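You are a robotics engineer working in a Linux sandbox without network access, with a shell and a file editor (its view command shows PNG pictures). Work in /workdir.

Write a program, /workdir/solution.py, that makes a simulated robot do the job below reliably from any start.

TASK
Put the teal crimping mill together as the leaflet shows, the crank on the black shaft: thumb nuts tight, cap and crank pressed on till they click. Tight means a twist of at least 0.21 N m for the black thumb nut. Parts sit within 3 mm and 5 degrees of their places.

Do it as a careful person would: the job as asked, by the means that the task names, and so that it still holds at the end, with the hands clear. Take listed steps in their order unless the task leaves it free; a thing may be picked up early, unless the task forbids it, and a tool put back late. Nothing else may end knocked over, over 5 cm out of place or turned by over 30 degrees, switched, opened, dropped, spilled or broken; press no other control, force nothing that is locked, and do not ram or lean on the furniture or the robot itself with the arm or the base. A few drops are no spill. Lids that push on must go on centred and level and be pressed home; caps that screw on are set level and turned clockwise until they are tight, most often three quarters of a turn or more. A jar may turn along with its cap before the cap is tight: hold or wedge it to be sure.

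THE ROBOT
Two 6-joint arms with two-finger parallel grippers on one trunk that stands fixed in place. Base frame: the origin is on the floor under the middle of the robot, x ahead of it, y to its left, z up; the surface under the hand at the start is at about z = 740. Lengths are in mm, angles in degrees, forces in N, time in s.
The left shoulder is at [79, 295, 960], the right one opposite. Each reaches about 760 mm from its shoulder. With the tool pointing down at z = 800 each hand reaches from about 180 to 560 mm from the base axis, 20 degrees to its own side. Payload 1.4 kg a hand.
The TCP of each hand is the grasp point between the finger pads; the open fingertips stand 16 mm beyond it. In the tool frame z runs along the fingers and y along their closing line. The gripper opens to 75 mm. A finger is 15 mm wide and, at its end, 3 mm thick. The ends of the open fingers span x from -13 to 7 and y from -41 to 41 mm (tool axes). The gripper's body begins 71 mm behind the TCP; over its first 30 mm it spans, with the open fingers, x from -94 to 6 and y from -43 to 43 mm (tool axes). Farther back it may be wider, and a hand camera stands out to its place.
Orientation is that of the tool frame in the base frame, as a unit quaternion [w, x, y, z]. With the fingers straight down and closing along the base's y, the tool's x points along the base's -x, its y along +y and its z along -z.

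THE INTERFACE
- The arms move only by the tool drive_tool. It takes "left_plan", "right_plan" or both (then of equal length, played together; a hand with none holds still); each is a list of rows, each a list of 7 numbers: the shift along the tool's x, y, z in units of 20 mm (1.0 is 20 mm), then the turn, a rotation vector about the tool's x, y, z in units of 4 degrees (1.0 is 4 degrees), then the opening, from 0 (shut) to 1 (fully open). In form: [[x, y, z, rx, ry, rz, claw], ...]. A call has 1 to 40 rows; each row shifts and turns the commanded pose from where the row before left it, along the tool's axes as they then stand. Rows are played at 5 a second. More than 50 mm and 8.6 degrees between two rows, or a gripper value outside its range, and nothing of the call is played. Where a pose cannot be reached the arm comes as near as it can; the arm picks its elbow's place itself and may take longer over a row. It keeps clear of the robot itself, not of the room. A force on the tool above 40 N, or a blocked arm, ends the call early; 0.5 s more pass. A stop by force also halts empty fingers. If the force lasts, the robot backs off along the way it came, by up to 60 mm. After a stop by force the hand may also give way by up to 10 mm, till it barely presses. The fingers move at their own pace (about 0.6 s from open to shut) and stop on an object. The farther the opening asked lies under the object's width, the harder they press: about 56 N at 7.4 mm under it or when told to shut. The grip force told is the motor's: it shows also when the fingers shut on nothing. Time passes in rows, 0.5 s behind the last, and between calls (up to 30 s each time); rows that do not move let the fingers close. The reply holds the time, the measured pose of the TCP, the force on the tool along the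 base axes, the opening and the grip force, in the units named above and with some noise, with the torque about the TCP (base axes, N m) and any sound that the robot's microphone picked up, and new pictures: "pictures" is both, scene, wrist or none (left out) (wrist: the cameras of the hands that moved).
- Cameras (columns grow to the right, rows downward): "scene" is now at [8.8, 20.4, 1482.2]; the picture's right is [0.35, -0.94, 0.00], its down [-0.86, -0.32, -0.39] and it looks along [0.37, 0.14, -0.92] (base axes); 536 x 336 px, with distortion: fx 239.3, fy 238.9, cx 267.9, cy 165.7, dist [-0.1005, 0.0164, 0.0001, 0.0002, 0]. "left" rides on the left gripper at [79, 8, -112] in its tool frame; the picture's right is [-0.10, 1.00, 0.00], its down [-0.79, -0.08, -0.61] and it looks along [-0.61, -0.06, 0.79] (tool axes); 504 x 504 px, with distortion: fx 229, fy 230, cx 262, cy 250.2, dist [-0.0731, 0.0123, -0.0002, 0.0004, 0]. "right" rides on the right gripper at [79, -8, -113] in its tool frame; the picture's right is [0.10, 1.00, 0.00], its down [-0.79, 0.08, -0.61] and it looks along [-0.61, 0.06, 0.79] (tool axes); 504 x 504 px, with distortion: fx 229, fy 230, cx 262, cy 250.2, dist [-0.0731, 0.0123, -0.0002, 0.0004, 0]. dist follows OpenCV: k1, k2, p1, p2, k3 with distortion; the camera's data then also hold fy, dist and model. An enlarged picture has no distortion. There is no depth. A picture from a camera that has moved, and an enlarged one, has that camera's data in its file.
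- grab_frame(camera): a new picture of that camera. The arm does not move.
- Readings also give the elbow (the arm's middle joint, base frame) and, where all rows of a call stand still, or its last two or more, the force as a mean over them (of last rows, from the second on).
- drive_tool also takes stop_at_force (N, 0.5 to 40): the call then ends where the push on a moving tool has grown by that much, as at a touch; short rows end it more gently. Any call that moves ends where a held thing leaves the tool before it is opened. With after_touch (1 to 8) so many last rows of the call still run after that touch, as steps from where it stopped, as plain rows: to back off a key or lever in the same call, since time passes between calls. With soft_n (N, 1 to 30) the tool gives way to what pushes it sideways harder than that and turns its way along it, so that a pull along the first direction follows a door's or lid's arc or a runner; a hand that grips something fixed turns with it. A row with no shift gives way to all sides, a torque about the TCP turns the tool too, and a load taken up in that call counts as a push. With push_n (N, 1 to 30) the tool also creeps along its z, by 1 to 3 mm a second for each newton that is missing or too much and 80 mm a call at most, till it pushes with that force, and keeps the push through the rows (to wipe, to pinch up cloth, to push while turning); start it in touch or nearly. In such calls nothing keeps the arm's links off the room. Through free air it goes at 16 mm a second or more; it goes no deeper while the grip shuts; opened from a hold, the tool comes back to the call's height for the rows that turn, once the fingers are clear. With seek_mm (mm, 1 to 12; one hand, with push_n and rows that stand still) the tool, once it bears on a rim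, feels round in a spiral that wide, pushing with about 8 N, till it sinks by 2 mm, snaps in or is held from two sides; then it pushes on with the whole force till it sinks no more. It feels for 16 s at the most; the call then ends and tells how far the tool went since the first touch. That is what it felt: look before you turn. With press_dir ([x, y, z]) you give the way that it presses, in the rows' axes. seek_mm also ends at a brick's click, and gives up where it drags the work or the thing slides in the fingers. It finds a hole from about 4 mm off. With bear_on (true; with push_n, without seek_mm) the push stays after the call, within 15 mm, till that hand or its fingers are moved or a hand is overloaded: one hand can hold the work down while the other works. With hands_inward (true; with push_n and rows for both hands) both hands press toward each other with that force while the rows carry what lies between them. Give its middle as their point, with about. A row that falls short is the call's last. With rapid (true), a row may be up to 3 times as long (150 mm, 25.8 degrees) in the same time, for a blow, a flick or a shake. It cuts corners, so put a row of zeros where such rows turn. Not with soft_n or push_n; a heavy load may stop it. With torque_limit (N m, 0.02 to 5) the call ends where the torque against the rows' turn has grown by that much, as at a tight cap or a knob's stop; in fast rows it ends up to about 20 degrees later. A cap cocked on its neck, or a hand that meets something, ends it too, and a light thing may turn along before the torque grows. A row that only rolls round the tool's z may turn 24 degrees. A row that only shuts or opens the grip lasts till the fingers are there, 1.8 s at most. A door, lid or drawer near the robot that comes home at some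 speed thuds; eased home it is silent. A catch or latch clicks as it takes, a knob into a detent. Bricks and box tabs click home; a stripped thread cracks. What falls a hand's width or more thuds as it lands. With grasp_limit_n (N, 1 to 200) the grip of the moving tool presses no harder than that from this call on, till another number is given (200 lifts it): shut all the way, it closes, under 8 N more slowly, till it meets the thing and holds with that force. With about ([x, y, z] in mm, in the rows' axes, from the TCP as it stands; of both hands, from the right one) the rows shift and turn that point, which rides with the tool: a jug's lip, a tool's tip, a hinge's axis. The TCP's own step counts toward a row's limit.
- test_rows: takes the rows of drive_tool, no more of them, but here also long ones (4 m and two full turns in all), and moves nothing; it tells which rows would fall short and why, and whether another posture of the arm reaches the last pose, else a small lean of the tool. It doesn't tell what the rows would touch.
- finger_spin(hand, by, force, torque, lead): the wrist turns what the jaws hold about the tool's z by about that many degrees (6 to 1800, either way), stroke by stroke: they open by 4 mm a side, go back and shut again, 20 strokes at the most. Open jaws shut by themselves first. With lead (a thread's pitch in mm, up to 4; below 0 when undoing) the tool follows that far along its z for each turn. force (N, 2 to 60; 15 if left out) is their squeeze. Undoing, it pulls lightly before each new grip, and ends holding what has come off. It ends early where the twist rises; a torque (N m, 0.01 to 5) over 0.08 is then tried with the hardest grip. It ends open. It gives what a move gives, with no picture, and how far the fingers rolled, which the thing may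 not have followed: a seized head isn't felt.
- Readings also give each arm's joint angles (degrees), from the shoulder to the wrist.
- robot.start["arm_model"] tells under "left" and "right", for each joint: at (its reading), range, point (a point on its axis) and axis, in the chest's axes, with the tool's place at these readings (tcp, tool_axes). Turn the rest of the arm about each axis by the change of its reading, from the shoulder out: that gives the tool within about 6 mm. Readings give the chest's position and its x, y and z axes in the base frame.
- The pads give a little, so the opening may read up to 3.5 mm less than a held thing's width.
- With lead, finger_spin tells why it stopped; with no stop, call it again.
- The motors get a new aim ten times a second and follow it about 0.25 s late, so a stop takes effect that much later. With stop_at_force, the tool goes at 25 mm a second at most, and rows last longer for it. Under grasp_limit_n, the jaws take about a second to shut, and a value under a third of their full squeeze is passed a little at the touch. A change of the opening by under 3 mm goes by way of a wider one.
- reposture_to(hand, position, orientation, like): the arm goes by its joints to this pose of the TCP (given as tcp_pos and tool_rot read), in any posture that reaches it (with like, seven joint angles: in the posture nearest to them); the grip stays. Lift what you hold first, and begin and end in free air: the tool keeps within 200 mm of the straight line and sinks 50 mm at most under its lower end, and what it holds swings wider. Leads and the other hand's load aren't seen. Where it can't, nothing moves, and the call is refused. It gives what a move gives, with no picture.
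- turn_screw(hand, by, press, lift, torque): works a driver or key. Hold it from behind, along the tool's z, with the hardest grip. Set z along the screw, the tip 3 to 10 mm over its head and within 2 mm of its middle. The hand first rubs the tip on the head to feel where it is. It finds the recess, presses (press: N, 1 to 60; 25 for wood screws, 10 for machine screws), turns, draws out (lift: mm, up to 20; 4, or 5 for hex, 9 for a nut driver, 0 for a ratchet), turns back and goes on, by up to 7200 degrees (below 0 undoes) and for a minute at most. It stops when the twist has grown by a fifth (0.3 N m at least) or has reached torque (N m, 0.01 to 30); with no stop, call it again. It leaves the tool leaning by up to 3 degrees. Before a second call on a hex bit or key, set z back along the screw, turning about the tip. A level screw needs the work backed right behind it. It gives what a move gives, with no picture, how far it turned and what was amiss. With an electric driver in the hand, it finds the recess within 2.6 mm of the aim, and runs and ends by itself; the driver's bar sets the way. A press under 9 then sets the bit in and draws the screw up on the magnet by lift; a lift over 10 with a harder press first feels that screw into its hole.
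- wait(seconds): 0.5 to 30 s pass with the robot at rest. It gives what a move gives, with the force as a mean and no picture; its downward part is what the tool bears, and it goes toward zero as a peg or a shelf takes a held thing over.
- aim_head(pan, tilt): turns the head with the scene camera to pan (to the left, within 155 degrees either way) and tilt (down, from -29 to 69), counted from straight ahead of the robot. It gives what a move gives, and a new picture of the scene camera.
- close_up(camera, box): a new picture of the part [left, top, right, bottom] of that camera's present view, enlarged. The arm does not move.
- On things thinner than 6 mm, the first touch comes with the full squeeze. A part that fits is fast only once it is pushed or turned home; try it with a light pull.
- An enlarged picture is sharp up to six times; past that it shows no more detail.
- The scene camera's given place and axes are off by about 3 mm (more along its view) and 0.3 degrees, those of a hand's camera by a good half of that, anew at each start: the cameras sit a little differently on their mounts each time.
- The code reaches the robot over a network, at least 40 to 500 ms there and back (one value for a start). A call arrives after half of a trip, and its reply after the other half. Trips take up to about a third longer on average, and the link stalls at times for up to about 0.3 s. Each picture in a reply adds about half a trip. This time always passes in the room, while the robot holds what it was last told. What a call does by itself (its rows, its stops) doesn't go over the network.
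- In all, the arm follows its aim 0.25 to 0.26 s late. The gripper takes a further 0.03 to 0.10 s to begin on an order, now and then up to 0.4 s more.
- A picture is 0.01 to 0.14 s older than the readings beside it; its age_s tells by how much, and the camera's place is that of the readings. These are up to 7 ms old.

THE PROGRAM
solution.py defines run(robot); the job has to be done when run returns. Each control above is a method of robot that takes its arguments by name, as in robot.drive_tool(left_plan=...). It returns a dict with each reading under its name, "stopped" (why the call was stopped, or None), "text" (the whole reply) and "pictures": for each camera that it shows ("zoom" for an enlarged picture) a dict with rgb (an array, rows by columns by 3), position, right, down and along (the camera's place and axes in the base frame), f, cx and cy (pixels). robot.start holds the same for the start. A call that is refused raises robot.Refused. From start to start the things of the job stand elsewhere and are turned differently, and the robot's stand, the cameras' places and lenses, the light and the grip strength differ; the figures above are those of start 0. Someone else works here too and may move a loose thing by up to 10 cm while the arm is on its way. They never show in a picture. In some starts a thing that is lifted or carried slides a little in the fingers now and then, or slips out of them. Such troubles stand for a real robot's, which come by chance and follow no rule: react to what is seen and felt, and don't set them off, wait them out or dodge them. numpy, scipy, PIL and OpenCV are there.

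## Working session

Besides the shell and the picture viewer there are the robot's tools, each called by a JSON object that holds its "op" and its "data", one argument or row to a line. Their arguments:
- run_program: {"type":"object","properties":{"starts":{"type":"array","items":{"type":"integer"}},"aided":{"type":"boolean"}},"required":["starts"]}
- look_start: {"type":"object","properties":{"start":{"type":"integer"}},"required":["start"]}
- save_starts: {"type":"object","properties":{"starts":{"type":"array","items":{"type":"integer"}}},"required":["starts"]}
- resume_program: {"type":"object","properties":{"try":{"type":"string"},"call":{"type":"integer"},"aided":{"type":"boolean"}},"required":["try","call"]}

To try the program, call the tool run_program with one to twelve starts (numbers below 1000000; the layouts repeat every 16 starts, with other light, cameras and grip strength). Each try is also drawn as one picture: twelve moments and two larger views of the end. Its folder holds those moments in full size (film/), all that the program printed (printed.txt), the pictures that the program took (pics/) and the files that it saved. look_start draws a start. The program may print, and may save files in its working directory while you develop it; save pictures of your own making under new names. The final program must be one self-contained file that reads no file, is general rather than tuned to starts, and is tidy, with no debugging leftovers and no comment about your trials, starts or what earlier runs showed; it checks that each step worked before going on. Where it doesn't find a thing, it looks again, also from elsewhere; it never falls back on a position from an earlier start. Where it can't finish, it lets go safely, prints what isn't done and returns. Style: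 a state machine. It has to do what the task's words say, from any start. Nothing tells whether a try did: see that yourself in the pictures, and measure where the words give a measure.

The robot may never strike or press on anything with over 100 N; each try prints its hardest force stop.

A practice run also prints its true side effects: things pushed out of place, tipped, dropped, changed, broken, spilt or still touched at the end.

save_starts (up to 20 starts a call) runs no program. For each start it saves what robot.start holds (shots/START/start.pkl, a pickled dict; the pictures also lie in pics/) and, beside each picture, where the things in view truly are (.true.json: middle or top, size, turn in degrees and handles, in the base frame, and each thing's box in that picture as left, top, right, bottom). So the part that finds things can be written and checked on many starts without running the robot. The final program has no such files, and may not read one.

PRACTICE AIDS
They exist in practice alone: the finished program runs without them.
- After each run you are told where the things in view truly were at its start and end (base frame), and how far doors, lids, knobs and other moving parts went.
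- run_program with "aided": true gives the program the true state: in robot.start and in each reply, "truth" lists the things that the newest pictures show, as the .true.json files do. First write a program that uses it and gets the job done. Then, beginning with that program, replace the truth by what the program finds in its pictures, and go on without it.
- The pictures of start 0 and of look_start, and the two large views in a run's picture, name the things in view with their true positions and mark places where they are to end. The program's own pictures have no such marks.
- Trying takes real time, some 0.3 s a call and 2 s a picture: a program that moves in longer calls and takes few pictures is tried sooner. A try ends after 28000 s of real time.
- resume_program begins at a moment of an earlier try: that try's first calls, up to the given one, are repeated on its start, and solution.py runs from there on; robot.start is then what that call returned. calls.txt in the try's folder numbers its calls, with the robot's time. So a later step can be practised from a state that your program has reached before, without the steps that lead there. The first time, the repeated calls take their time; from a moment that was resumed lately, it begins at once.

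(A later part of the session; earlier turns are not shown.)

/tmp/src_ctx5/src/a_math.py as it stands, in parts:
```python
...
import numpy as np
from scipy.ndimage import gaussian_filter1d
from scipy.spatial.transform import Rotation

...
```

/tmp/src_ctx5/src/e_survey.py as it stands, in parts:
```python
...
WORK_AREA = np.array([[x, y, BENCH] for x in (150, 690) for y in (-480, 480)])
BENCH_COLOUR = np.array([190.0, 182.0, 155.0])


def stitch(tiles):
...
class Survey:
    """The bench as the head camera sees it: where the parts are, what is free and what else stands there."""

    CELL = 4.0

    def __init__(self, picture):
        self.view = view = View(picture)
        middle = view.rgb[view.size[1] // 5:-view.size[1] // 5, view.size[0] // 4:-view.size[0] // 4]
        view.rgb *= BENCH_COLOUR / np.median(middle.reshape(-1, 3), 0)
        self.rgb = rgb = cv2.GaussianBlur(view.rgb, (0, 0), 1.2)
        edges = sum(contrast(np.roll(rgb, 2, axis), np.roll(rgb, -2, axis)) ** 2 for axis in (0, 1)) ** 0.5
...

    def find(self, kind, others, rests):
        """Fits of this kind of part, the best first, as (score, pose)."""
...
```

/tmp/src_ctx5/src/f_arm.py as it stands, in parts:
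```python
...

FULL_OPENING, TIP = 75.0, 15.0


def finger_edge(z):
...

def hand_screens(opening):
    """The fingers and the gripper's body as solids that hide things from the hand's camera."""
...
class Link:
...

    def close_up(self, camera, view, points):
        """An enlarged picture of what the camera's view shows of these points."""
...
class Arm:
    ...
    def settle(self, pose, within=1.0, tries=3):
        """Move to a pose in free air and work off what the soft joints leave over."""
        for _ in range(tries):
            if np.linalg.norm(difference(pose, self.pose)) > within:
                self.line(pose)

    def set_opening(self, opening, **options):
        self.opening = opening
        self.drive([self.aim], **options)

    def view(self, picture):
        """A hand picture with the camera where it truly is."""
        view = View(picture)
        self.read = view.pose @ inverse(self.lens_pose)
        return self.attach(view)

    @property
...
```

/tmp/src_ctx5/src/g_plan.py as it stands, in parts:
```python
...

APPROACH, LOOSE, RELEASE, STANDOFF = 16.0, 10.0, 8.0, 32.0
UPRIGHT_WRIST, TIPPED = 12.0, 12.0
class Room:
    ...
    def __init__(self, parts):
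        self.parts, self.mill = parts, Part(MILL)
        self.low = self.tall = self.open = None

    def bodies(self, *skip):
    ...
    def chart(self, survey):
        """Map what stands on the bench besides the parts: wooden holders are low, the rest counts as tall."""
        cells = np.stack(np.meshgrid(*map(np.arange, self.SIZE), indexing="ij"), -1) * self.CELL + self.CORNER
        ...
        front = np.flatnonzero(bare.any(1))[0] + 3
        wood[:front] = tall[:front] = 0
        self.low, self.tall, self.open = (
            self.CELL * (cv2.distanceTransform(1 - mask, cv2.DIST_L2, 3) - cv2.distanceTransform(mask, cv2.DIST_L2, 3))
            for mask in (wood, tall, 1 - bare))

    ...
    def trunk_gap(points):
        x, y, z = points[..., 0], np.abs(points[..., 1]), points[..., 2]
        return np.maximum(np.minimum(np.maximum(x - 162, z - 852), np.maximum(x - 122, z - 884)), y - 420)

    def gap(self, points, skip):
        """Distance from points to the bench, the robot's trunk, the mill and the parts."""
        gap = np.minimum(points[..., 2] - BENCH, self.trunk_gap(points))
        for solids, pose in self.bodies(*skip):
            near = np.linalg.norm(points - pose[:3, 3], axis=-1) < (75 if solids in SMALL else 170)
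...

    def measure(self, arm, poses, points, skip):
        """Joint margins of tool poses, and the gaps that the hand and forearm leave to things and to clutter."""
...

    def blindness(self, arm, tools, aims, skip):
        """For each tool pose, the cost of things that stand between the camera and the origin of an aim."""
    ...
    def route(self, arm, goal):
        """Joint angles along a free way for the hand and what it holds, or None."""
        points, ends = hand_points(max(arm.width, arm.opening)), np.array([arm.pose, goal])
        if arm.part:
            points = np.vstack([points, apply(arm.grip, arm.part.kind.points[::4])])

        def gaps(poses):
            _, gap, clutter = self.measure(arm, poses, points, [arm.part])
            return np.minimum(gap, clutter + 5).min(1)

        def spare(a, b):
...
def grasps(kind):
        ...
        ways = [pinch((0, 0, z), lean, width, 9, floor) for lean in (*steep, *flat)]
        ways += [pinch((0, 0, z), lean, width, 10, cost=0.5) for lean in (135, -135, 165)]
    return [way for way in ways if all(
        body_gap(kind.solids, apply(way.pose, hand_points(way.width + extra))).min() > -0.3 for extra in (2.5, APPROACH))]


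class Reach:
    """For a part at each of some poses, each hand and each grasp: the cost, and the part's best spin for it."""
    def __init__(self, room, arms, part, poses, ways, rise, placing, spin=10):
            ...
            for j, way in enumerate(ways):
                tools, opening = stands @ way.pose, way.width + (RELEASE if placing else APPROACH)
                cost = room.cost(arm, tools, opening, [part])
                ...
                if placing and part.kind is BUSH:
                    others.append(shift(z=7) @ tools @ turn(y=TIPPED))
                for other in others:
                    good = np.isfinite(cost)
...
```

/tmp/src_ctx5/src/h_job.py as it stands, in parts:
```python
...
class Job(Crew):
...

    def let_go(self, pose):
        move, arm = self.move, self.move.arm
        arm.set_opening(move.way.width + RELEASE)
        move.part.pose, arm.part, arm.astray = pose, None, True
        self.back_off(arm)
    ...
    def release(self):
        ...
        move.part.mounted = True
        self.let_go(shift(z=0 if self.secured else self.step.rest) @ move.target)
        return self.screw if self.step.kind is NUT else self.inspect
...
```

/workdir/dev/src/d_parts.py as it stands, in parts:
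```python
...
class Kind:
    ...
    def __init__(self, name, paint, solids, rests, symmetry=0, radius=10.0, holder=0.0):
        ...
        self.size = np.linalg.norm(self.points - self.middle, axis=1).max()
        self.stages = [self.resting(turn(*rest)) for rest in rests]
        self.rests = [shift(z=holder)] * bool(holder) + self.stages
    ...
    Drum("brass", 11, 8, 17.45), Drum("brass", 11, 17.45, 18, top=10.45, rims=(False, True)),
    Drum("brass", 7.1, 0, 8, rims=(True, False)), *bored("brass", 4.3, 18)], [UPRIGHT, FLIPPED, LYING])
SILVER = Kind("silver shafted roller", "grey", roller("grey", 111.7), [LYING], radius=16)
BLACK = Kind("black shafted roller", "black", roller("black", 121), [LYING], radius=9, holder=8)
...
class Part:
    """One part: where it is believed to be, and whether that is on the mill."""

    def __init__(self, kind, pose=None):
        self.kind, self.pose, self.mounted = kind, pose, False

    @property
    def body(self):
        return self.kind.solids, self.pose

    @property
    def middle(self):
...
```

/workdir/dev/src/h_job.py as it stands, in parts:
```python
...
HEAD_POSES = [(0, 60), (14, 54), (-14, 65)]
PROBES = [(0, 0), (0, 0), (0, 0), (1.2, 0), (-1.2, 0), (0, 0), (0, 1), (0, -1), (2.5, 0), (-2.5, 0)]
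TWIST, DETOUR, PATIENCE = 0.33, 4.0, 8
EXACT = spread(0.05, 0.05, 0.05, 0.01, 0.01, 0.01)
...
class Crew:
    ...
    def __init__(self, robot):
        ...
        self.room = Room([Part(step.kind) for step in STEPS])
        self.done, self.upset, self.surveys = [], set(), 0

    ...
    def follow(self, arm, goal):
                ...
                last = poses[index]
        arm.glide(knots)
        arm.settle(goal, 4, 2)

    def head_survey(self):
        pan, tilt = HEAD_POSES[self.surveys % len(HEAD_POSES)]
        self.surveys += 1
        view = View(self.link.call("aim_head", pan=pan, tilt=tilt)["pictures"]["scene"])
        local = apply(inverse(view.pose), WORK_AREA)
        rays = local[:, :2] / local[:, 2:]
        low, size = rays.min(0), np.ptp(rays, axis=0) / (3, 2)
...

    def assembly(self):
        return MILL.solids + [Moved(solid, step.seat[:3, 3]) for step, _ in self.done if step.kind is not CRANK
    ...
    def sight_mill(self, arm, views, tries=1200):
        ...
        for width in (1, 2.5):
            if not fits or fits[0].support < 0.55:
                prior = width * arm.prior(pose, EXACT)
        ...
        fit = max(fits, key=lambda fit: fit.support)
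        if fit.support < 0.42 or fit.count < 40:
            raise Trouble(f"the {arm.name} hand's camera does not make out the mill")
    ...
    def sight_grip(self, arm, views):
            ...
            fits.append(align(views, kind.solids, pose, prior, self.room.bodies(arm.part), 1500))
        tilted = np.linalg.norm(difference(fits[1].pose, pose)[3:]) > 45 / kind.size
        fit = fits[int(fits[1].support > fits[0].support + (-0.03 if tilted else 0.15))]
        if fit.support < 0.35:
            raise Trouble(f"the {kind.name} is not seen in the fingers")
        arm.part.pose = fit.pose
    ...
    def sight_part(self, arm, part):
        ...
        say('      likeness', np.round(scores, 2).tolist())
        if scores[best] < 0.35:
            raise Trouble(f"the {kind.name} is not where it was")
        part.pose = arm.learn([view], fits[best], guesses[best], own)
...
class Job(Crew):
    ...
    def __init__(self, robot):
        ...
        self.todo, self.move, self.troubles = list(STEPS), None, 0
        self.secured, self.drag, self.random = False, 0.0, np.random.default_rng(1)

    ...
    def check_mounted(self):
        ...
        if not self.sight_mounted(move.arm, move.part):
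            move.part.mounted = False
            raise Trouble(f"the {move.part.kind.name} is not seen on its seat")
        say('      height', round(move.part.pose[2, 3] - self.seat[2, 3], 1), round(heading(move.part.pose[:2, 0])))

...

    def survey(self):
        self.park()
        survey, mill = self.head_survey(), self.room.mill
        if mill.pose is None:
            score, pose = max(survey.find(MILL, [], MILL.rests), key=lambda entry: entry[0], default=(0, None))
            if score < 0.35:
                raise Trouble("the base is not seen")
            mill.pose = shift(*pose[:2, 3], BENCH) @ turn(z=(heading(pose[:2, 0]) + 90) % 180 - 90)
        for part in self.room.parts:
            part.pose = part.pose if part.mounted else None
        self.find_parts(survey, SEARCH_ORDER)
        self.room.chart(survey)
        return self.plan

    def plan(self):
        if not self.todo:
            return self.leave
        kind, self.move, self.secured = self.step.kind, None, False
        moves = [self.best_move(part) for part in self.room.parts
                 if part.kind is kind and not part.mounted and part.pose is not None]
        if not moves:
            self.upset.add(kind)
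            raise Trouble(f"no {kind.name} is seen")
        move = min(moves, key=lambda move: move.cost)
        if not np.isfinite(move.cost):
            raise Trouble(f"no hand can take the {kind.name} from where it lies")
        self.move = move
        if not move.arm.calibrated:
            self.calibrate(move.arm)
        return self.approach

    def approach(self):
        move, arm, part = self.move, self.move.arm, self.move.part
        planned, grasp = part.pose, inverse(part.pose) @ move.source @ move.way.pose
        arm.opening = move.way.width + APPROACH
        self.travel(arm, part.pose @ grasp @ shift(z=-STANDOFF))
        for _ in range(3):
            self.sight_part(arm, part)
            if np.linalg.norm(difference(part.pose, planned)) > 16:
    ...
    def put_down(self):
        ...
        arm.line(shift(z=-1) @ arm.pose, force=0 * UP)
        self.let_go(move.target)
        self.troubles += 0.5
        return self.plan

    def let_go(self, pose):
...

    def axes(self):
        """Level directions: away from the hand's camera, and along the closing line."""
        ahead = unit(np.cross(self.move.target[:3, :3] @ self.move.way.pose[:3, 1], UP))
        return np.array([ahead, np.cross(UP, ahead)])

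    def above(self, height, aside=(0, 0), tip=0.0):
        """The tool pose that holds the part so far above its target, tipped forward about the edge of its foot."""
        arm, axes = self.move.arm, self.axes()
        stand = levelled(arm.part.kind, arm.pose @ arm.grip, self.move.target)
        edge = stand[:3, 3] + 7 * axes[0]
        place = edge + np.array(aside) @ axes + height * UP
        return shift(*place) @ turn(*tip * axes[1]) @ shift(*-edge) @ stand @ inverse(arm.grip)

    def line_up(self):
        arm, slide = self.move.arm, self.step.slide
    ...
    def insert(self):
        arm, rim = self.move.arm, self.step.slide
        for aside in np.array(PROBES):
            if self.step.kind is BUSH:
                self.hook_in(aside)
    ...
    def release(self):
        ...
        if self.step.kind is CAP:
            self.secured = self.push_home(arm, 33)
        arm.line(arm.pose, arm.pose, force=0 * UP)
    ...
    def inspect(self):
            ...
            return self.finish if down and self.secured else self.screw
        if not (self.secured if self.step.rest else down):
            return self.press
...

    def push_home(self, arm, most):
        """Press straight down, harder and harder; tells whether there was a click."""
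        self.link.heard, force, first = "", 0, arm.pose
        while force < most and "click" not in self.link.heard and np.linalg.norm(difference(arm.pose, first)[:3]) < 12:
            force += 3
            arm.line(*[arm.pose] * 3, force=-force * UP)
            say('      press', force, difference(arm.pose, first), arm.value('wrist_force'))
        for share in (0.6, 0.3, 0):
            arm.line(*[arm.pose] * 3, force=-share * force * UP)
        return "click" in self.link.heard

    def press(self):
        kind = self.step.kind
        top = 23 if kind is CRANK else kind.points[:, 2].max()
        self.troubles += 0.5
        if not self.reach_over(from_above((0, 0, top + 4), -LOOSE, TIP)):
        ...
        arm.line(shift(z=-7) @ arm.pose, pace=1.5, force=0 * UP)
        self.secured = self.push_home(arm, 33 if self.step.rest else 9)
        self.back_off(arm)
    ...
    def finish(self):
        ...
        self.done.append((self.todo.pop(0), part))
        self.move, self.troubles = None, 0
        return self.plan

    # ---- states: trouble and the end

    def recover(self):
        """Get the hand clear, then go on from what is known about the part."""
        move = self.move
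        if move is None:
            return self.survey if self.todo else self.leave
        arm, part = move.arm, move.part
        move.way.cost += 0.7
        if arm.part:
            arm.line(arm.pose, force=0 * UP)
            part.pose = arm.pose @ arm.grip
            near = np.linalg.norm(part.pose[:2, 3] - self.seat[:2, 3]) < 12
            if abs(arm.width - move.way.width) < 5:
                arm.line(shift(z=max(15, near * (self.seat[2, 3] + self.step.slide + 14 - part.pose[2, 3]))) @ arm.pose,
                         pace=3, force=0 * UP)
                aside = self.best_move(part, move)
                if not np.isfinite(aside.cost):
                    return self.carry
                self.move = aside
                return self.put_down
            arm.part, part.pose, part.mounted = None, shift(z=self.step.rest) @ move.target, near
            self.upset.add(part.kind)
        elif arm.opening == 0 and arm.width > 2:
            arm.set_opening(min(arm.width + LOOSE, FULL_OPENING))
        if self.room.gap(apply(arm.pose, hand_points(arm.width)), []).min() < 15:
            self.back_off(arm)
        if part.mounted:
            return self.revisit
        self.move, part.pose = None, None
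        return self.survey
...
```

```bash
cd /workdir
cat > /tmp/e4.py <<'E'
import sys; sys.path.insert(0,'/workdir/dev')
from sub import sub
sub('a_math.py','from scipy.ndimage import gaussian_filter1d\n','')
# ---- parts
sub('d_parts.py','''        self.stages = [''','''        self.balls = np.array([(*solid.at, z, radius) for solid in solids if isinstance(solid, Drum)
                               for radius in [max(solid.radii)] if solid.high - solid.low > 2 * radius
                               for z in np.arange(solid.high - 0.6 * radius, solid.low, -radius)]).reshape(-1, 4)
        self.stages = [''')
sub('d_parts.py','*bored("brass", 4.3, 18)], [UPRIGHT, FLIPPED, LYING])','*bored("brass", 4.3, 18)],\n    [UPRIGHT, FLIPPED, LYING, (64, 0, 0)])')
sub('d_parts.py','''    """One part: where it is believed to be, and whether that is on the mill."""

    def __init__(self, kind, pose=None):
        self.kind, self.pose, self.mounted = kind, pose, False
''','''    """One part: where it is believed to be, whether that is on the mill, and whether the last survey showed it."""

    def __init__(self, kind):
        self.kind, self.pose, self.mounted, self.seen = kind, None, False, False
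''')
# ---- survey
sub('e_survey.py','''    def __init__(self, picture):
        self.view = view = View(picture)
        middle = view.rgb[view.size[1] // 5:-view.size[1] // 5, view.size[0] // 4:-view.size[0] // 4]
        view.rgb *= BENCH_COLOUR / np.median(middle.reshape(-1, 3), 0)
''','''    def __init__(self, view):
        self.view = view
        middle = view.rgb[view.size[1] // 5:-view.size[1] // 5, view.size[0] // 4:-view.size[0] // 4].reshape(-1, 3)
        view.rgb *= BENCH_COLOUR / np.median(middle[middle[:, 0] >= np.percentile(middle[:, 0], 20)], 0)
''')
sub('e_survey.py','''    """The bench as the head camera sees it: where the parts are, what is free and what else stands there."""

    CELL = 4.0
''','''    """The bench as a camera sees it from above: where the parts are, what is free and what else stands there."""
''')
sub('e_survey.py','''    def find(self, kind, others, rests):''','''    def confirms(self, part, others):
        """Whether the part still lies where it is believed to be."""
        fit = align([self.view], part.kind.solids, part.pose, spread(3, 3, 1, 0.5, 0.5, 2), others, 600)
        moved = np.linalg.norm(apply(fit.pose, part.kind.middle) - part.middle)
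        return moved < 8 and likeness(self.view, part.kind, fit, others) > ALIKE

    def find(self, kind, others, rests):''')
sub('e_survey.py','''BENCH_COLOUR = np.array([190.0, 182.0, 155.0])
''','''BENCH_COLOUR = np.array([190.0, 182.0, 155.0])
ALIKE = 0.27
''')
# ---- arm
sub('f_arm.py','''def hand_screens(''','''def hand_gap(points, opening):
    """Distance from points in the tool frame to the fingers, the gripper's body and the camera."""
    x, y, z = points[..., 0], np.abs(points[..., 1]) - opening / 2, points[..., 2]
    fingers = np.max([0.72 * (finger_edge(z) - x), x - 6.5, z - TIP, -y, 0.95 * (y - finger_thickness(z)), -60 - z], 0)
    return np.min([fingers, *(block.distance(points) for block in HOUSINGS)], 0)


def hand_screens(''')
sub('f_arm.py','''FULL_OPENING, TIP = 75.0, 15.0
''','''FULL_OPENING, TIP = 75.0, 15.0
HOUSINGS = [Block("black", (-94, -43, -101), (6, 43, -60)), Block("black", (65, -21, -130), (93, 21, -100))]
''')
sub('f_arm.py','''        for _ in range(tries):
            if np.linalg.norm(difference(pose, self.pose)) > within:
                self.line(pose)
''','''        for _ in range(tries):
            miss, sag = np.linalg.norm(difference(pose, self.pose)), self.sag.copy()
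            if miss > within:
                self.line(pose)
                if np.linalg.norm(difference(pose, self.pose)) > max(4, 0.7 * miss):
                    self.sag = sag
                    raise Trouble(f"something holds up the {self.name} hand")

    def allows(self, pose):
        """Whether the robot lets the tool come down to this pose, with a little to spare toward its trunk."""
        knots = self.solve(np.array([pose @ shift(z=-30), shift(-3, 0, -3) @ pose]))[0]
        aims = [self.kin.forward(q + self.sag) for q in (*np.linspace(self.angles, knots[0], 18)[1:], knots[1])]
        return f"{len(aims)} (row" not in self.link.call("test_rows", **{self.name + "_plan": self.rows(aims)})["text"]
''')
sub('f_arm.py','''    def close_up(self, camera''','''    @property
    def clicked(self):
        return "snap" in self.heard or "click" in self.heard

    def close_up(self, camera''')
# ---- room
sub('g_plan.py','''        self.low = self.tall = self.open = None
''','''        self.low = self.tall = self.open = self.holders = None
        self.shunned = []
''')
sub('g_plan.py','''        """Map what stands on the bench besides the parts: wooden holders are low, the rest counts as tall."""''','''        """Map what stands on the bench besides the parts: their wooden holders are low, the rest counts as tall."""
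        if self.holders is None:
            self.holders = [part.middle for part in self.parts if part.kind in (BLACK, BRIDGE) and part.seen]''')
sub('g_plan.py','''        wood[:front] = tall[:front] = 0
''','''        wood[:front] = tall[:front] = 0
        near = np.any([np.linalg.norm(cells - spot[:2], axis=-1) < 150 for spot in self.holders] or [wood], 0)
        tall |= cv2.morphologyEx(wood, cv2.MORPH_OPEN, disc(2)) & ~near
''')
sub('g_plan.py','''        x, y, z = points[..., 0], np.abs(points[..., 1]), points[..., 2]
        return np.maximum(np.minimum(np.maximum(x - 162, z - 852), np.maximum(x - 122, z - 884)), y - 420)
''','''        """Distance to the bar that carries the arms, less the room that the robot keeps round it."""
        return np.hypot(np.maximum(points[..., 0] - 150, 0), np.maximum(points[..., 2] - 845, 0)) - 15
''')
sub('g_plan.py','''        """Distance from points to the bench, the robot's trunk, the mill and the parts."""
        gap = np.minimum(points[..., 2] - BENCH, self.trunk_gap(points))
''','''        """Distance from points to the bench, the mill and the parts."""
        gap = points[..., 2] - BENCH
''')
s=open('/workdir/dev/src/g_plan.py').read()
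i=s.index('    def measure(');j=s.index('    def blindness(')
s=s[:i]+'''    def measure(self, arm, poses, opening, skip, load=()):
        """For tool poses: the gaps left to things and to clutter, and how far from the fingertips each gap lies."""
        _, elbow, knuckle = arm.solve(poses)
        points = np.vstack([hand_points(opening), *load])
        spots = np.einsum("nij,kj->nki", poses[:, :3, :3], points) + poses[:, None, :3, 3]
        limb = np.nan_to_num(np.stack([knuckle + (elbow - knuckle) * k for k in (0, 0.25, 0.5)], 1))
        spots, girth = np.concatenate([spots, limb], 1), np.r_[np.zeros(len(points)), 36, 32, 32]
        lever = np.tile(np.r_[np.hypot(points[:, 0], points[:, 2] - TIP), 200, 200, 200], (len(poses), 1))
        gap = np.minimum(self.gap(spots, skip), self.trunk_gap(spots - (arm.pose - arm.read)[:3, 3])) - girth
        balls = np.vstack([np.c_[apply(part.pose, part.kind.balls[:, :3]), part.kind.balls[:, 3]]
                           for part in (self.mill, *self.parts) if part.pose is not None and part not in skip])
        local = np.einsum("nji,nkj->nki", poses[:, :3, :3], balls[:, :3] - poses[:, None, :3, 3])
        return (np.c_[gap, hand_gap(local, opening) - balls[:, 3]], self.clutter_gap(spots) - girth,
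                np.c_[lever, np.minimum(np.hypot(local[..., 0], local[..., 2] - TIP), 200)])

    def cost(self, arm, poses, opening, skip):
        """How awkward each tool pose is; infinite where it is out of reach or touches something."""
        cost, margin = np.full(len(poses), np.inf), arm.kin.margin(arm.solve(poses)[0])
        reached = margin > 3
        if reached.any():
            gap, clutter, lever = self.measure(arm, poses[reached], opening, skip)
            slack = ((gap - 0.7 - 0.04 * lever) / (3 + 0.1 * lever)).min(1)
            lever = lever[:, :clutter.shape[1]]
            clutter = np.maximum(1 - (clutter - 0.7 - 0.04 * lever) / (3 + 0.1 * lever), 0) * (0.3 + lever / 100)
            cost[reached] = (2 * ramp(margin[reached], 14, 3) ** 2 + np.where(slack < 0, np.inf, ramp(slack, 1, 0) ** 2)
                             + clutter.max(1) + 3 * clutter.mean(1))
        for name, pose, weight in self.shunned:
            turned = np.linalg.norm(poses[:, :3, :3] - pose[:3, :3], axis=(1, 2)) * 40
            apart = np.hypot(np.linalg.norm(poses[:, :3, 3] - pose[:3, 3], axis=1), turned)
            cost += weight * ramp(apart, 40, 10) * (name == arm.name)
        return cost

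'''+s[j:]
open('/workdir/dev/src/g_plan.py','w').write(s)
sub('g_plan.py','''        points, ends = hand_points(max(arm.width, arm.opening)), np.array([arm.pose, goal])
        if arm.part:
            points = np.vstack([points, apply(arm.grip, arm.part.kind.points[::4])])

        def gaps(poses):
            _, gap, clutter = self.measure(arm, poses, points, [arm.part])
            return np.minimum(gap, clutter + 5).min(1)
''','''        ends = np.array([arm.pose, goal])
        load = [apply(arm.grip, arm.part.kind.points[::4])] if arm.part else []

        def gaps(poses):
            gap, clutter, _ = self.measure(arm, poses, max(arm.width, arm.opening), [arm.part], load)
            return np.minimum(gap.min(1), clutter.min(1) + 5)
''')
sub('g_plan.py','''                    others.append(shift(z=7) @ tools @ turn(y=TIPPED))
''','''                    others.append(stands @ shift(z=6) @ tipped(way.pose, TIPPED) @ way.pose)
''')
sub('g_plan.py','''class Reach:''','''def level_axes(tool):
    """Level directions for a tool pose: away from the hand's camera, and along the closing line."""
    ahead = unit(np.cross(tool[:3, 1], UP))
    return np.array([ahead, np.cross(UP, ahead)])


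def tipped(tool, degrees):
    """The turn that tips an upright part, held in this way, forward about the edge of its foot."""
    ahead, across = level_axes(tool)
    return shift(*7 * ahead) @ turn(*degrees * across) @ shift(*-7 * ahead)


class Reach:''')
# ---- job
s=open('/workdir/dev/src/h_job.py').read()
i=s.index('    def head_survey(');j=s.index('    def assembly(')
s=s[:i]+'''    def head_survey(self, pan, tilt):
        view = View(self.link.call("aim_head", pan=pan, tilt=tilt)["pictures"]["scene"])
        local = apply(inverse(view.pose), WORK_AREA)
        rays = local[:, :2] / local[:, 2:]
        low, size = rays.min(0), np.ptp(rays, axis=0) / (3, 2)
        edge = np.array([(a, b) for a in (-0.03, 0.5, 1.03) for b in (-0.03, 0.5, 1.03)])
        tiles = [apply(view.pose, 500 * np.c_[low + size * (edge + cell), np.ones(9)]) for cell in np.ndindex(3, 2)]
        return Survey(View(stitch([self.link.close_up("scene", view, tile) for tile in tiles])))

    def find_mill(self, survey):
        score, pose = max(survey.find(MILL, [], MILL.rests), key=lambda entry: entry[0], default=(0, None))
        if score > ALIKE:
            self.room.mill.pose = shift(*pose[:2, 3], BENCH) @ turn(z=(heading(pose[:2, 0]) + 90) % 180 - 90)

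    def unseen(self):
        return [part for part in self.room.parts if not (part.seen or part.mounted)]

    def find_parts(self, survey):
        """Check the loose parts where they were last known, and search for those that are not there."""
        for part in self.unseen():
            part.seen = part.pose is not None and survey.confirms(part, self.room.bodies(part))
        for kind in SEARCH_ORDER:
            missing = [part for part in self.unseen() if part.kind is kind]
            rests = kind.rests if kind in self.upset else kind.laid_out
            for score, pose in survey.find(kind, self.room.bodies(*self.unseen()), rests) if missing else ():
                taken = [part.middle for part in self.room.parts if part.seen or part.mounted]
                say('      found', kind.name, round(score, 2), apply(pose, kind.middle), round(pose[2, 2], 1))
                if missing and score > ALIKE and all(np.linalg.norm(apply(pose, kind.middle) - m) > 15 for m in taken):
                    part = missing.pop()
                    part.pose, part.seen = pose, True
            self.upset.update(part.kind for part in missing)

'''+s[j:]
i=s.index('    def survey(self):');j=s.index('    def approach(')
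s=s[:i]+'''    def survey(self):
        """Look over the bench; a part that is not seen still counts as being in the way where it last was."""
        self.park()
        surveys = []
        for part in self.room.parts:
            part.seen = False
        for pan, tilt in HEAD_POSES:
            if not surveys or self.unseen():
                surveys.append(self.head_survey(pan, tilt))
                if self.room.mill.pose is None:
                    self.find_mill(surveys[-1])
                self.find_parts(surveys[-1])
        if self.room.mill.pose is None:
            raise Trouble("the base is not seen")
        self.room.chart(surveys[0])
        return self.plan

    def plan(self):
        kind, self.move, self.secured = self.step.kind, None, False
        moves = [self.best_move(part) for part in self.room.parts
                 if part.kind is kind and not part.mounted and part.pose is not None]
        if not moves:
            raise Trouble(f"no {kind.name} is seen")
        move = min(moves, key=lambda move: move.cost + 5 * (not move.part.seen))
        if not np.isfinite(move.cost):
            raise Trouble(f"no hand can take the {kind.name} from where it lies")
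        self.move, arm = move, move.arm
        if not arm.calibrated:
            self.calibrate(arm)
        arm.opening = move.way.width + APPROACH
        for stand in (move.source, move.target):
            if not arm.allows(stand @ move.way.pose):
                self.room.shunned.append((arm.name, stand @ move.way.pose, 12))
                self.troubles += 0.2
                return self.plan
        return self.approach

'''+s[j:]
open('/workdir/dev/src/h_job.py','w').write(s)
sub('h_job.py','self.done, self.upset, self.surveys = [], set(), 0','self.done, self.upset = [], set()')
sub('h_job.py','''        arm.glide(knots)
        arm.settle(goal, 4, 2)
''','''        try:
            arm.glide(knots)
            arm.settle(goal, 4, 2)
        except Trouble:
            reached = int(np.argmin([np.linalg.norm(q - arm.angles) for q in knots]))
            if reached:
                arm.glide(knots[:reached][:-9:-1])
            raise
''')
sub('h_job.py','fits[0].support < 0.55','fits[0].support < 0.38')
sub('h_job.py','fit.support < 0.42 or','fit.support < 0.24 or')
sub('h_job.py','''        tilted = np.linalg.norm(difference(fits[1].pose, pose)[3:]) > 45 / kind.size
        fit = fits[int(fits[1].support > fits[0].support + (-0.03 if tilted else 0.15))]
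        if fit.support < 0.35:''','''        tilted = kind.size > 30 and np.linalg.norm(difference(fits[1].pose, pose)[3:]) > 45 / kind.size
        fit = fits[int(fits[1].support > fits[0].support + (-0.005 if tilted else 0.06))]
        if fit.support < 0.2:''')
sub('h_job.py','if scores[best] < 0.35:','if scores[best] < 0.22:')
sub('h_job.py','''        if fit.support < 0.35:
            return False''','''        if fit.support < 0.22:
            return False''')
sub('h_job.py','''        arm.opening = move.way.width + APPROACH
        self.travel(arm, part.pose @ grasp''','''        self.travel(arm, part.pose @ grasp''')
sub('h_job.py','''        self.let_go(move.target)
        self.troubles += 0.5
        return self.plan
''','''        self.let_go(move.target)
        self.troubles += 0.5
        return self.survey
''')
s=open('/workdir/dev/src/h_job.py').read()
i=s.index('    def axes(');j=s.index('    def line_up(')
s=s[:i]+'''    def axes(self):
        return level_axes(self.move.target @ self.move.way.pose)

    def above(self, height, aside=(0, 0), tip=0.0):
        """The tool pose that holds the part so far above its target, tipped forward about the edge of its foot."""
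        move, arm = self.move, self.move.arm
        stand = move.target @ tipped(move.way.pose, tip) @ inverse(move.target)
        stand = stand @ levelled(arm.part.kind, arm.pose @ arm.grip, move.target)
        return shift(*np.array(aside) @ self.axes() + height * UP) @ stand @ inverse(arm.grip)

'''+s[j:]
i=s.index('    def push_home(');j=s.index('    def press(')
s=s[:i]+'''    def push_home(self, arm, most):
        """Press straight down, harder and harder, until there is a click or the hand slides off."""
        force, first = 0, arm.pose
        while force < most and not self.link.clicked:
            force += 3
            arm.line(*[arm.pose] * 3, force=-force * UP)
            say('      press', force, difference(arm.pose, first), arm.value('wrist_force'))
            if np.linalg.norm(difference(arm.pose, first)[:3]) > 8 + 0.3 * force:
                break
        for share in (0.6, 0.3, 0):
            arm.line(*[arm.pose] * 3, force=-share * force * UP)
        self.secured = self.link.clicked
        self.pressed = self.pressed or force >= most

'''+s[j:]
open('/workdir/dev/src/h_job.py','w').write(s)
sub('h_job.py','self.secured = self.push_home(arm, 33)','self.push_home(arm, 18)')
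sub('h_job.py','self.secured = self.push_home(arm, 33 if self.step.rest else 9)','self.push_home(arm, 33 if self.step.rest else 9)')
sub('h_job.py','''        arm, rim = self.move.arm, self.step.slide
''','''        arm, rim = self.move.arm, self.step.slide
        self.link.heard, self.pressed = "", False
''')
sub('h_job.py','''        self.secured, self.drag, self.random = False, 0.0, np.random.default_rng(1)''','''        self.secured, self.pressed, self.drag, self.random = False, False, 0.0, np.random.default_rng(1)''')
sub('h_job.py','if not (self.secured if self.step.rest else down):','if not (self.secured or down and (self.pressed or not self.step.rest)):')
sub('h_job.py','''        self.move, self.troubles = None, 0
        return self.plan
''','''        self.move, self.troubles, self.room.shunned = None, 0, []
        return self.survey if self.todo else self.leave
''')
sub('h_job.py','''PROBES = [(0, 0), (0, 0), (0, 0), (1.2, 0), (-1.2, 0), (0, 0), (0, 1), (0, -1), (2.5, 0), (-2.5, 0)]
TWIST, DETOUR, PATIENCE = 0.33, 4.0, 8''','''PROBES = [(0, 0), (0, 0), (1.2, 0), (-1.2, 0), (0, 0), (2.5, 0), (-2.5, 0)]
TWIST, DETOUR, PATIENCE = 0.38, 4.0, 10''')
s=open('/workdir/dev/src/h_job.py').read()
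i=s.index('    def recover(');j=s.index('    def leave(')
s=s[:i]+'''    def recover(self):
        """Get the hand clear, then go on from what is known about the part."""
        move = self.move
        if move is None:
            return self.survey if self.todo else self.leave
        arm, part = move.arm, move.part
        arm.command("wait", seconds=0.5)
        arm.load = np.zeros(3)
        self.room.shunned.append((arm.name, arm.pose, 1.5))
        if arm.part:
            part.pose = arm.pose @ arm.grip
            near = np.linalg.norm(part.pose[:2, 3] - self.seat[:2, 3]) < 12
            if abs(arm.width - move.way.width + 1) > 3.5:
                self.upset.add(part.kind)
            if arm.width > 2.5:
                return self.set_aside(near * (self.seat[2, 3] + self.step.slide + 14 - part.pose[2, 3]))
            arm.part, part.pose, part.mounted = None, shift(z=self.step.rest) @ move.target, near and move.final
        elif arm.opening == 0 and arm.width > 2:
            arm.set_opening(min(arm.width + LOOSE, FULL_OPENING))
        if self.room.gap(apply(arm.pose, hand_points(arm.width)), []).min() < 15:
            self.back_off(arm)
        if part.mounted:
            return self.revisit
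        self.move = None
        if part.kind in self.upset:
            part.pose = None
        return self.survey

    def set_aside(self, rise):
        """Lift the held part clear and find a place on the bench for it, so that it can be taken anew."""
        move, arm = self.move, self.move.arm
        if rise > 0:
            arm.line(shift(z=rise) @ arm.pose, pace=3, force=0 * UP)
        aside = self.best_move(move.part, move)
        if not np.isfinite(aside.cost):
            return self.carry if move.final else self.put_down
        self.move = aside
        return self.put_down

'''+s[j:]
open('/workdir/dev/src/h_job.py','w').write(s)
sub('h_job.py','''            move.part.mounted = False
''','''            move.part.mounted = False
            self.upset.add(move.part.kind)
''')
sub('h_job.py','''            raise Trouble(f"the {kind.name} is not where it was")''','''            part.pose = None if not part.seen else pose
            raise Trouble(f"the {kind.name} is not where it was")''')
E
python /tmp/e4.py; sed -i 's/Survey(stitch(d\[.tiles.\]))/Survey(View(stitch(d["tiles"])))/' dev/t_survey.py dev/t_plan.py
python - <<'E'
s=open('/workdir/dev/t_plan.py').read()
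s=s.replace("job.head_survey=lambda:S","job.head_survey=lambda *a:S").replace("    job.room.chart(S);job.truth","    for p in job.room.parts: p.seen=True\n    job.room.holders=None;job.room.chart(S);job.truth").replace("a.calibrated=True","a.calibrated=True;a.allows=lambda p:True")
open('/workdir/dev/t_plan.py','w').write(s)
E
rm -f /tmp/world*.pkl; export OMP_NUM_THREADS=1 OPENBLAS_NUM_THREADS=1; (dev/r.sh dev/t_plan.py 0 1 2 3 4 5 > /tmp/s1.txt 2>&1 & sleep 1; dev/r.sh dev/t_plan.py 6 7 8 9 10 11 > /tmp/s2.txt 2>&1; wait); cat /tmp/s1.txt /tmp/s2.txt
```

```text
0 mill[382.  42.] bra:l0/0.8 bra:r22/4.0 sil:l68/1.7 bla:l12/0.0 bri:r32/2.8 thu:l0/0.1 thu:l0/0.2 gea:l22/0.1 gea:r12/1.2 sha:l12/0.5 cra:l60/5.5 w18 yaw-15 15s
1 mill[476.  42.] bra:l0/0.9 bra:l32/4.2 sil:l60/1.6 bla:l22/0.1 bri:r32/4.7 thu:l0/0.1 thu:r22/0.3 gea:l12/0.0 gea:l22/0.1 sha:l12/0.5 cra:r90/3.9 w18 yaw-180 13s
2 mill[467. -14.] BAD silver shafted roller 14 bra:l0/0.9 bra:l32/4.2 sil:l115/8.7> sil:l68/1.7 bla:l22/0.1 bri:r32/2.8 thu:l0/0.2 thu:r44/1.2 gea:r22/0.1 gea:l22/0.1 sha:l22/0.6 cra:r60/3.6 w18 yaw-165 16s
3 mill[431. -69.] bra:l0/0.8 bra:l32/4.2 sil:r68/1.7 bla:l22/0.1 bri:r32/2.8 thu:r0/0.2 thu:l44/1.0 gea:r12/0.0 gea:r22/0.1 sha:r12/0.5 cra:r60/3.5 w18 yaw-165 12s
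4 mill[426. -18.] bra:r0/0.9 bra:r22/4.0 sil:r48/2.1 bla:l12/0.1 bri:r32/2.8 thu:l0/0.1 thu:r0/0.1 gea:l12/0.0 gea:r12/0.0 sha:l12/0.5 cra:r90/10.1> w18 yaw30 cra:r60/3.5 w18 yaw-165 17s
5 mill[478.  89.] bra:l12/1.3 bra:l32/4.2 sil:r60/1.6 bla:l12/0.0 bri:r12/9.5> bri:l32/2.7 thu:l0/0.1 thu:r32/0.5 gea:l12/0.0 gea:l32/2.8 sha:l12/0.5 cra:r75/3.7 w18 yaw-165 20s
6 mill[377. -58.] bra:l0/0.8 bra:l12/8.6> bra:r22/4.0 sil:l60/3.2 bla:l12/0.0 bri:r32/2.5 thu:l0/0.1 thu:r0/0.2 gea:l12/0.0 gea:r12/1.2 sha:l12/0.5 cra:l90/8.1> w5 yaw-90 cra:l90/2.9 w5 yaw-30 19s
7 mill[375.  -5.] bra:l0/0.8 bra:l32/4.2 sil:l48/1.7 bla:l12/0.0 bri:r32/2.8 thu:r0/0.4 thu:r12/0.8 gea:r12/0.0 gea:r12/0.0 sha:l12/0.6 cra:r60/3.5 w18 yaw-150 15s
8 mill[425. -10.] bra:l0/0.9 bra:l32/4.2 sil:l90/7.4> sil:l68/1.7 bla:l12/0.0 bri:r32/2.9 thu:l0/0.1 thu:l32/1.2 gea:r12/0.0 gea:l12/0.1 sha:l12/0.5 cra:r60/3.6 w18 yaw-165 17s
9 mill[377. -61.] bra:l0/0.8 bra:r22/4.0 sil:l60/2.0 bla:l12/0.0 bri:r32/2.8 thu:l0/0.1 thu:l25/1.4 gea:l12/0.0 gea:r12/0.0 sha:r12/0.5 cra:l60/3.3 w18 yaw-75 13s
10 mill[480.  -7.] bra:l0/0.9 bra:l32/4.2 sil:l60/1.6 bla:l22/0.1 bri:r22/4.4 thu:l0/0.2 thu:r22/0.4 gea:r22/0.1 gea:r22/0.1 sha:l22/0.6 cra:r60/3.6 w18 yaw-165 12s
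11 mill[429.  40.] bra:l0/0.9 bra:l32/4.2 sil:r60/1.8 bla:l12/0.0 bri:r22/3.6 thu:l0/0.1 thu:r0/0.2 gea:l12/0.0 gea:l12/0.0 sha:l22/0.8 cra:r90/8.9> w5 yaw-120 cra:r60/3.6 w18 yaw-165 16s
```

```bash
cd /workdir; sed -e "s/^if __name__=='__main__' and len(sys.argv)>1:/if False:/" dev/t_plan.py > dev/w.py; cat dev/w.py > /tmp/p1.py; cat >> /tmp/p1.py <<'E'
job=world(4);job.plan();m=job.move;m.part.pose=m.target;m.part.mounted=True;job.finish()
part=[p for p in job.room.parts if p.kind is BUSH and not p.mounted][0];R=job.room
spins=np.arange(0,360,10);stands=np.array([job.seat@turn(z=s) for s in spins])
for arm in job.arms:
  for way in job.ways[BUSH][:8]:
    tools=stands@way.pose;op=way.width+RELEASE
    c0=R.cost(arm,tools,op,[part]);ct=R.cost(arm,stands@shift(z=6)@tipped(way.pose,TIPPED)@way.pose,op,[part]);cb=R.cost(arm,tools@shift(z=-STANDOFF),op,[part]);cu=R.cost(arm,shift(z=16)@tools,op,[part])
    bl=R.blindness(arm,tools,stands@shift(*BUSH.middle),[part])
    lean=angle(way.pose[:3,2],-UP)*np.sign(way.pose[0,2])
    print(arm.name,f'{lean:.0f}',' '.join(f'{s}:{a:.1f}/{t:.1f}/{b+u:.1f}/{x:.1f}' for s,a,t,b,u,x in zip(spins,c0,ct,cb,cu,bl) if np.isfinite(a)))
E
dev/r.sh /tmp/p1.py
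```

```text
left 12 
left 0 
left 22 270:0.7/inf/0.1/3.0
left 32 240:0.7/inf/0.4/0.4 250:0.7/inf/0.0/1.3 260:0.7/inf/0.0/1.4 270:0.7/0.5/0.0/3.0 280:0.7/inf/0.0/2.8 290:0.7/inf/0.0/1.4 300:0.7/inf/0.4/1.1
left 44 320:0.9/inf/0.3/0.0
left -12 
left -25 
left -60 
right 12 
right 0 
right 22 70:1.0/inf/1.0/1.1 80:0.7/inf/0.5/3.0 90:0.7/0.7/0.2/3.0 100:0.7/inf/0.5/2.1 110:1.0/inf/1.0/0.0
right 32 300:0.7/inf/0.6/0.4
right 44 320:0.9/inf/0.3/0.0
right -12 
right -25 
right -60 
```

```bash
cd /workdir; python - <<'E'
s=open('/tmp/p1.py').read()
s=s.replace("for way in job.ways[BUSH][:8]:","for way in [pinch((0,0,13),l,22,9,f) for f in (9.3,12) for l in (-8,0,12,22,32,44)]:").replace("op=way.width+RELEASE","op=way.width+3").replace("tools=stands@way.pose;","tools=shift(z=1.5)@stands@way.pose;").replace("if np.isfinite(a)","if np.isfinite(a+t+b+u)")
open('/tmp/p1.py','w').write(s)
E
dev/r.sh /tmp/p1.py
```

```text
left -8 
left 0 
left 12 
left 22 
left 32 270:0.2/1.0/0.0/3.0
left 44 0:0.4/0.9/0.0/0.0 330:0.6/0.7/0.0/0.0 340:0.6/0.4/0.0/0.0 350:0.5/0.6/0.0/0.0
left -8 
left 0 40:0.9/0.7/0.0/0.0
left 12 40:0.7/0.5/0.7/0.0
left 22 270:0.6/1.0/0.3/3.0
left 32 270:0.1/1.0/0.0/3.0 340:0.4/0.7/0.0/0.0
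left 44 0:0.3/0.6/0.0/0.0 330:0.1/0.6/0.0/0.0 340:0.2/0.4/0.0/0.0 350:0.4/0.4/0.0/0.0
right -8 
right 0 
right 12 
right 22 90:0.5/0.7/0.2/3.0
right 32 
right 44 0:0.4/0.9/0.0/0.0 330:0.6/0.7/0.0/0.0 340:0.6/0.4/0.0/0.0 350:0.5/0.6/0.0/0.0
right -8 
right 0 140:0.9/0.5/0.0/0.0 150:1.2/0.8/0.7/0.0
right 12 40:0.7/0.5/0.7/0.0 140:0.7/0.5/0.7/0.0
right 22 90:0.4/0.5/0.2/3.0
right 32 340:0.4/0.7/0.0/0.0
right 44 0:0.3/0.6/0.0/0.0 330:0.1/0.6/0.0/0.0 340:0.2/0.4/0.0/0.0 350:0.4/0.4/0.0/0.0
```

```bash
cd /workdir; cat > /tmp/e5.py <<'E'
import sys; sys.path.insert(0,'/workdir/dev')
from sub import sub
sub('g_plan.py','APPROACH, LOOSE, RELEASE, STANDOFF = 16.0, 10.0, 8.0, 32.0','APPROACH, LOOSE, RELEASE, STANDOFF = 16.0, 10.0, 6.0, 32.0')
sub('g_plan.py','way.width + (RELEASE if placing else APPROACH)','way.width + (RELEASE / 2 if placing else APPROACH)')
sub('g_plan.py','''        ways += [pinch((0, 0, z), lean, width, 10, cost=0.5) for lean in (135, -135, 165)]
''','''        ways += [pinch((0, 0, z), lean, width, 10, cost=0.5) for lean in (135, -135, 165)]
        if kind is BUSH:
            ways += [pinch((0, 0, z), lean, width, 9, floor + 2.7, cost=0.4) for lean in (0, 12, 32, 38, 44)]
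''')
sub('h_job.py','''        self.let_go(move.target)
''','''        self.let_go(move.target, LOOSE)
''')
sub('h_job.py','''    def let_go(self, pose):
        move, arm = self.move, self.move.arm
        arm.set_opening(move.way.width + RELEASE)
''','''    def let_go(self, pose, gape):
        move, arm = self.move, self.move.arm
        arm.set_opening(max(move.way.width, arm.width) + gape)
''')
sub('h_job.py','self.step.rest) @ move.target)','self.step.rest) @ move.target, RELEASE)')
s=open('/workdir/dev/trace.py').read()
s=s.replace("def _traced(self,state):",'''_glide=Arm.glide
def _tglide(self,knots,force=None,**o):
    r=_glide(self,knots,force,**o)
    if force is None:
        d=difference(self.kin.forward(knots[-1]),self.read)
        if np.linalg.norm(d)>3: say('      residual',d,'sag',self.sag)
    return r
Arm.glide=_tglide
_fp=Crew.find_parts
def _tfp(self,survey):
    _fp(self,survey)
    if self.unseen():
        say('      unseen',[p.kind.name for p in self.unseen()]);os.makedirs('ov',exist_ok=True)
        cv2.imwrite(f'ov/{_N[0]:03d}_survey.png',np.clip(survey.view.rgb[:,:,::-1],0,255).astype(np.uint8))
        v=survey.view;pickle.dump((np.clip(v.rgb,0,255).astype(np.uint8),v.focal,v.centre,v.dist,v.pose),open(f'ov/{_N[0]:03d}_survey.pkl','wb'))
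Crew.find_parts=_tfp
def _traced(self,state):''')
s=s.replace("if control not in('close_up','grab_frame'):","if control=='test_rows':\n        if 'short' in r['text']: say('  test',r['text'][-230:])\n    elif control not in('close_up','grab_frame'):")
s=s.replace("if name=='plan' and len(self.done)>=STOP","if name=='survey' and len(self.done)>=STOP")
open('/workdir/dev/trace.py','w').write(s)
E
python /tmp/e5.py; export OMP_NUM_THREADS=1 OPENBLAS_NUM_THREADS=1; (dev/r.sh dev/t_plan.py 1 2 > /tmp/s1.txt 2>&1 & sleep 1; dev/r.sh dev/t_plan.py 5 6 > /tmp/s2.txt 2>&1; wait); cat /tmp/s1.txt /tmp/s2.txt
cat > /tmp/exp.py <<'E'
def setup(job):
    job.todo=[s for s in STEPS if s.kind is not NUT]
E
dev/dbgmk.sh - /tmp/exp.py
```

```text
1 mill[476.  42.] bra:l0/0.7 bra:l38/1.3 sil:l60/1.6 bla:l22/0.1 bri:r32/5.2 thu:l0/0.2 thu:r0/0.4 gea:l12/0.0 gea:l22/0.1 sha:l12/0.6 cra:r90/3.9 w18 yaw-180 14s
2 mill[467. -14.] BAD silver shafted roller 14 bra:l0/0.7 bra:l38/1.3 sil:l115/8.7> sil:l68/1.7 bla:l22/0.1 bri:r32/3.2 thu:l0/0.2 thu:r44/1.3 gea:r22/0.1 gea:l22/0.1 sha:l22/0.7 cra:r60/3.6 w18 yaw-165 17s
5 mill[478.  89.] bra:l38/1.3 bra:l32/1.4 sil:r60/1.6 bla:l12/0.0 bri:r12/9.8> bri:l32/3.0 thu:l0/0.2 thu:r32/0.7 gea:l12/0.0 gea:l32/2.8 sha:l12/0.6 cra:r75/3.7 w18 yaw-165 20s
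6 mill[377. -58.] bra:l0/0.7 bra:l25/2.6 sil:l60/3.2 bla:l12/0.0 bri:r32/3.0 thu:l0/0.2 thu:r0/0.2 gea:l12/0.0 gea:r12/1.2 sha:l12/0.6 cra:l90/8.1> w5 yaw-90 cra:l90/2.9 w5 yaw-30 16s
```

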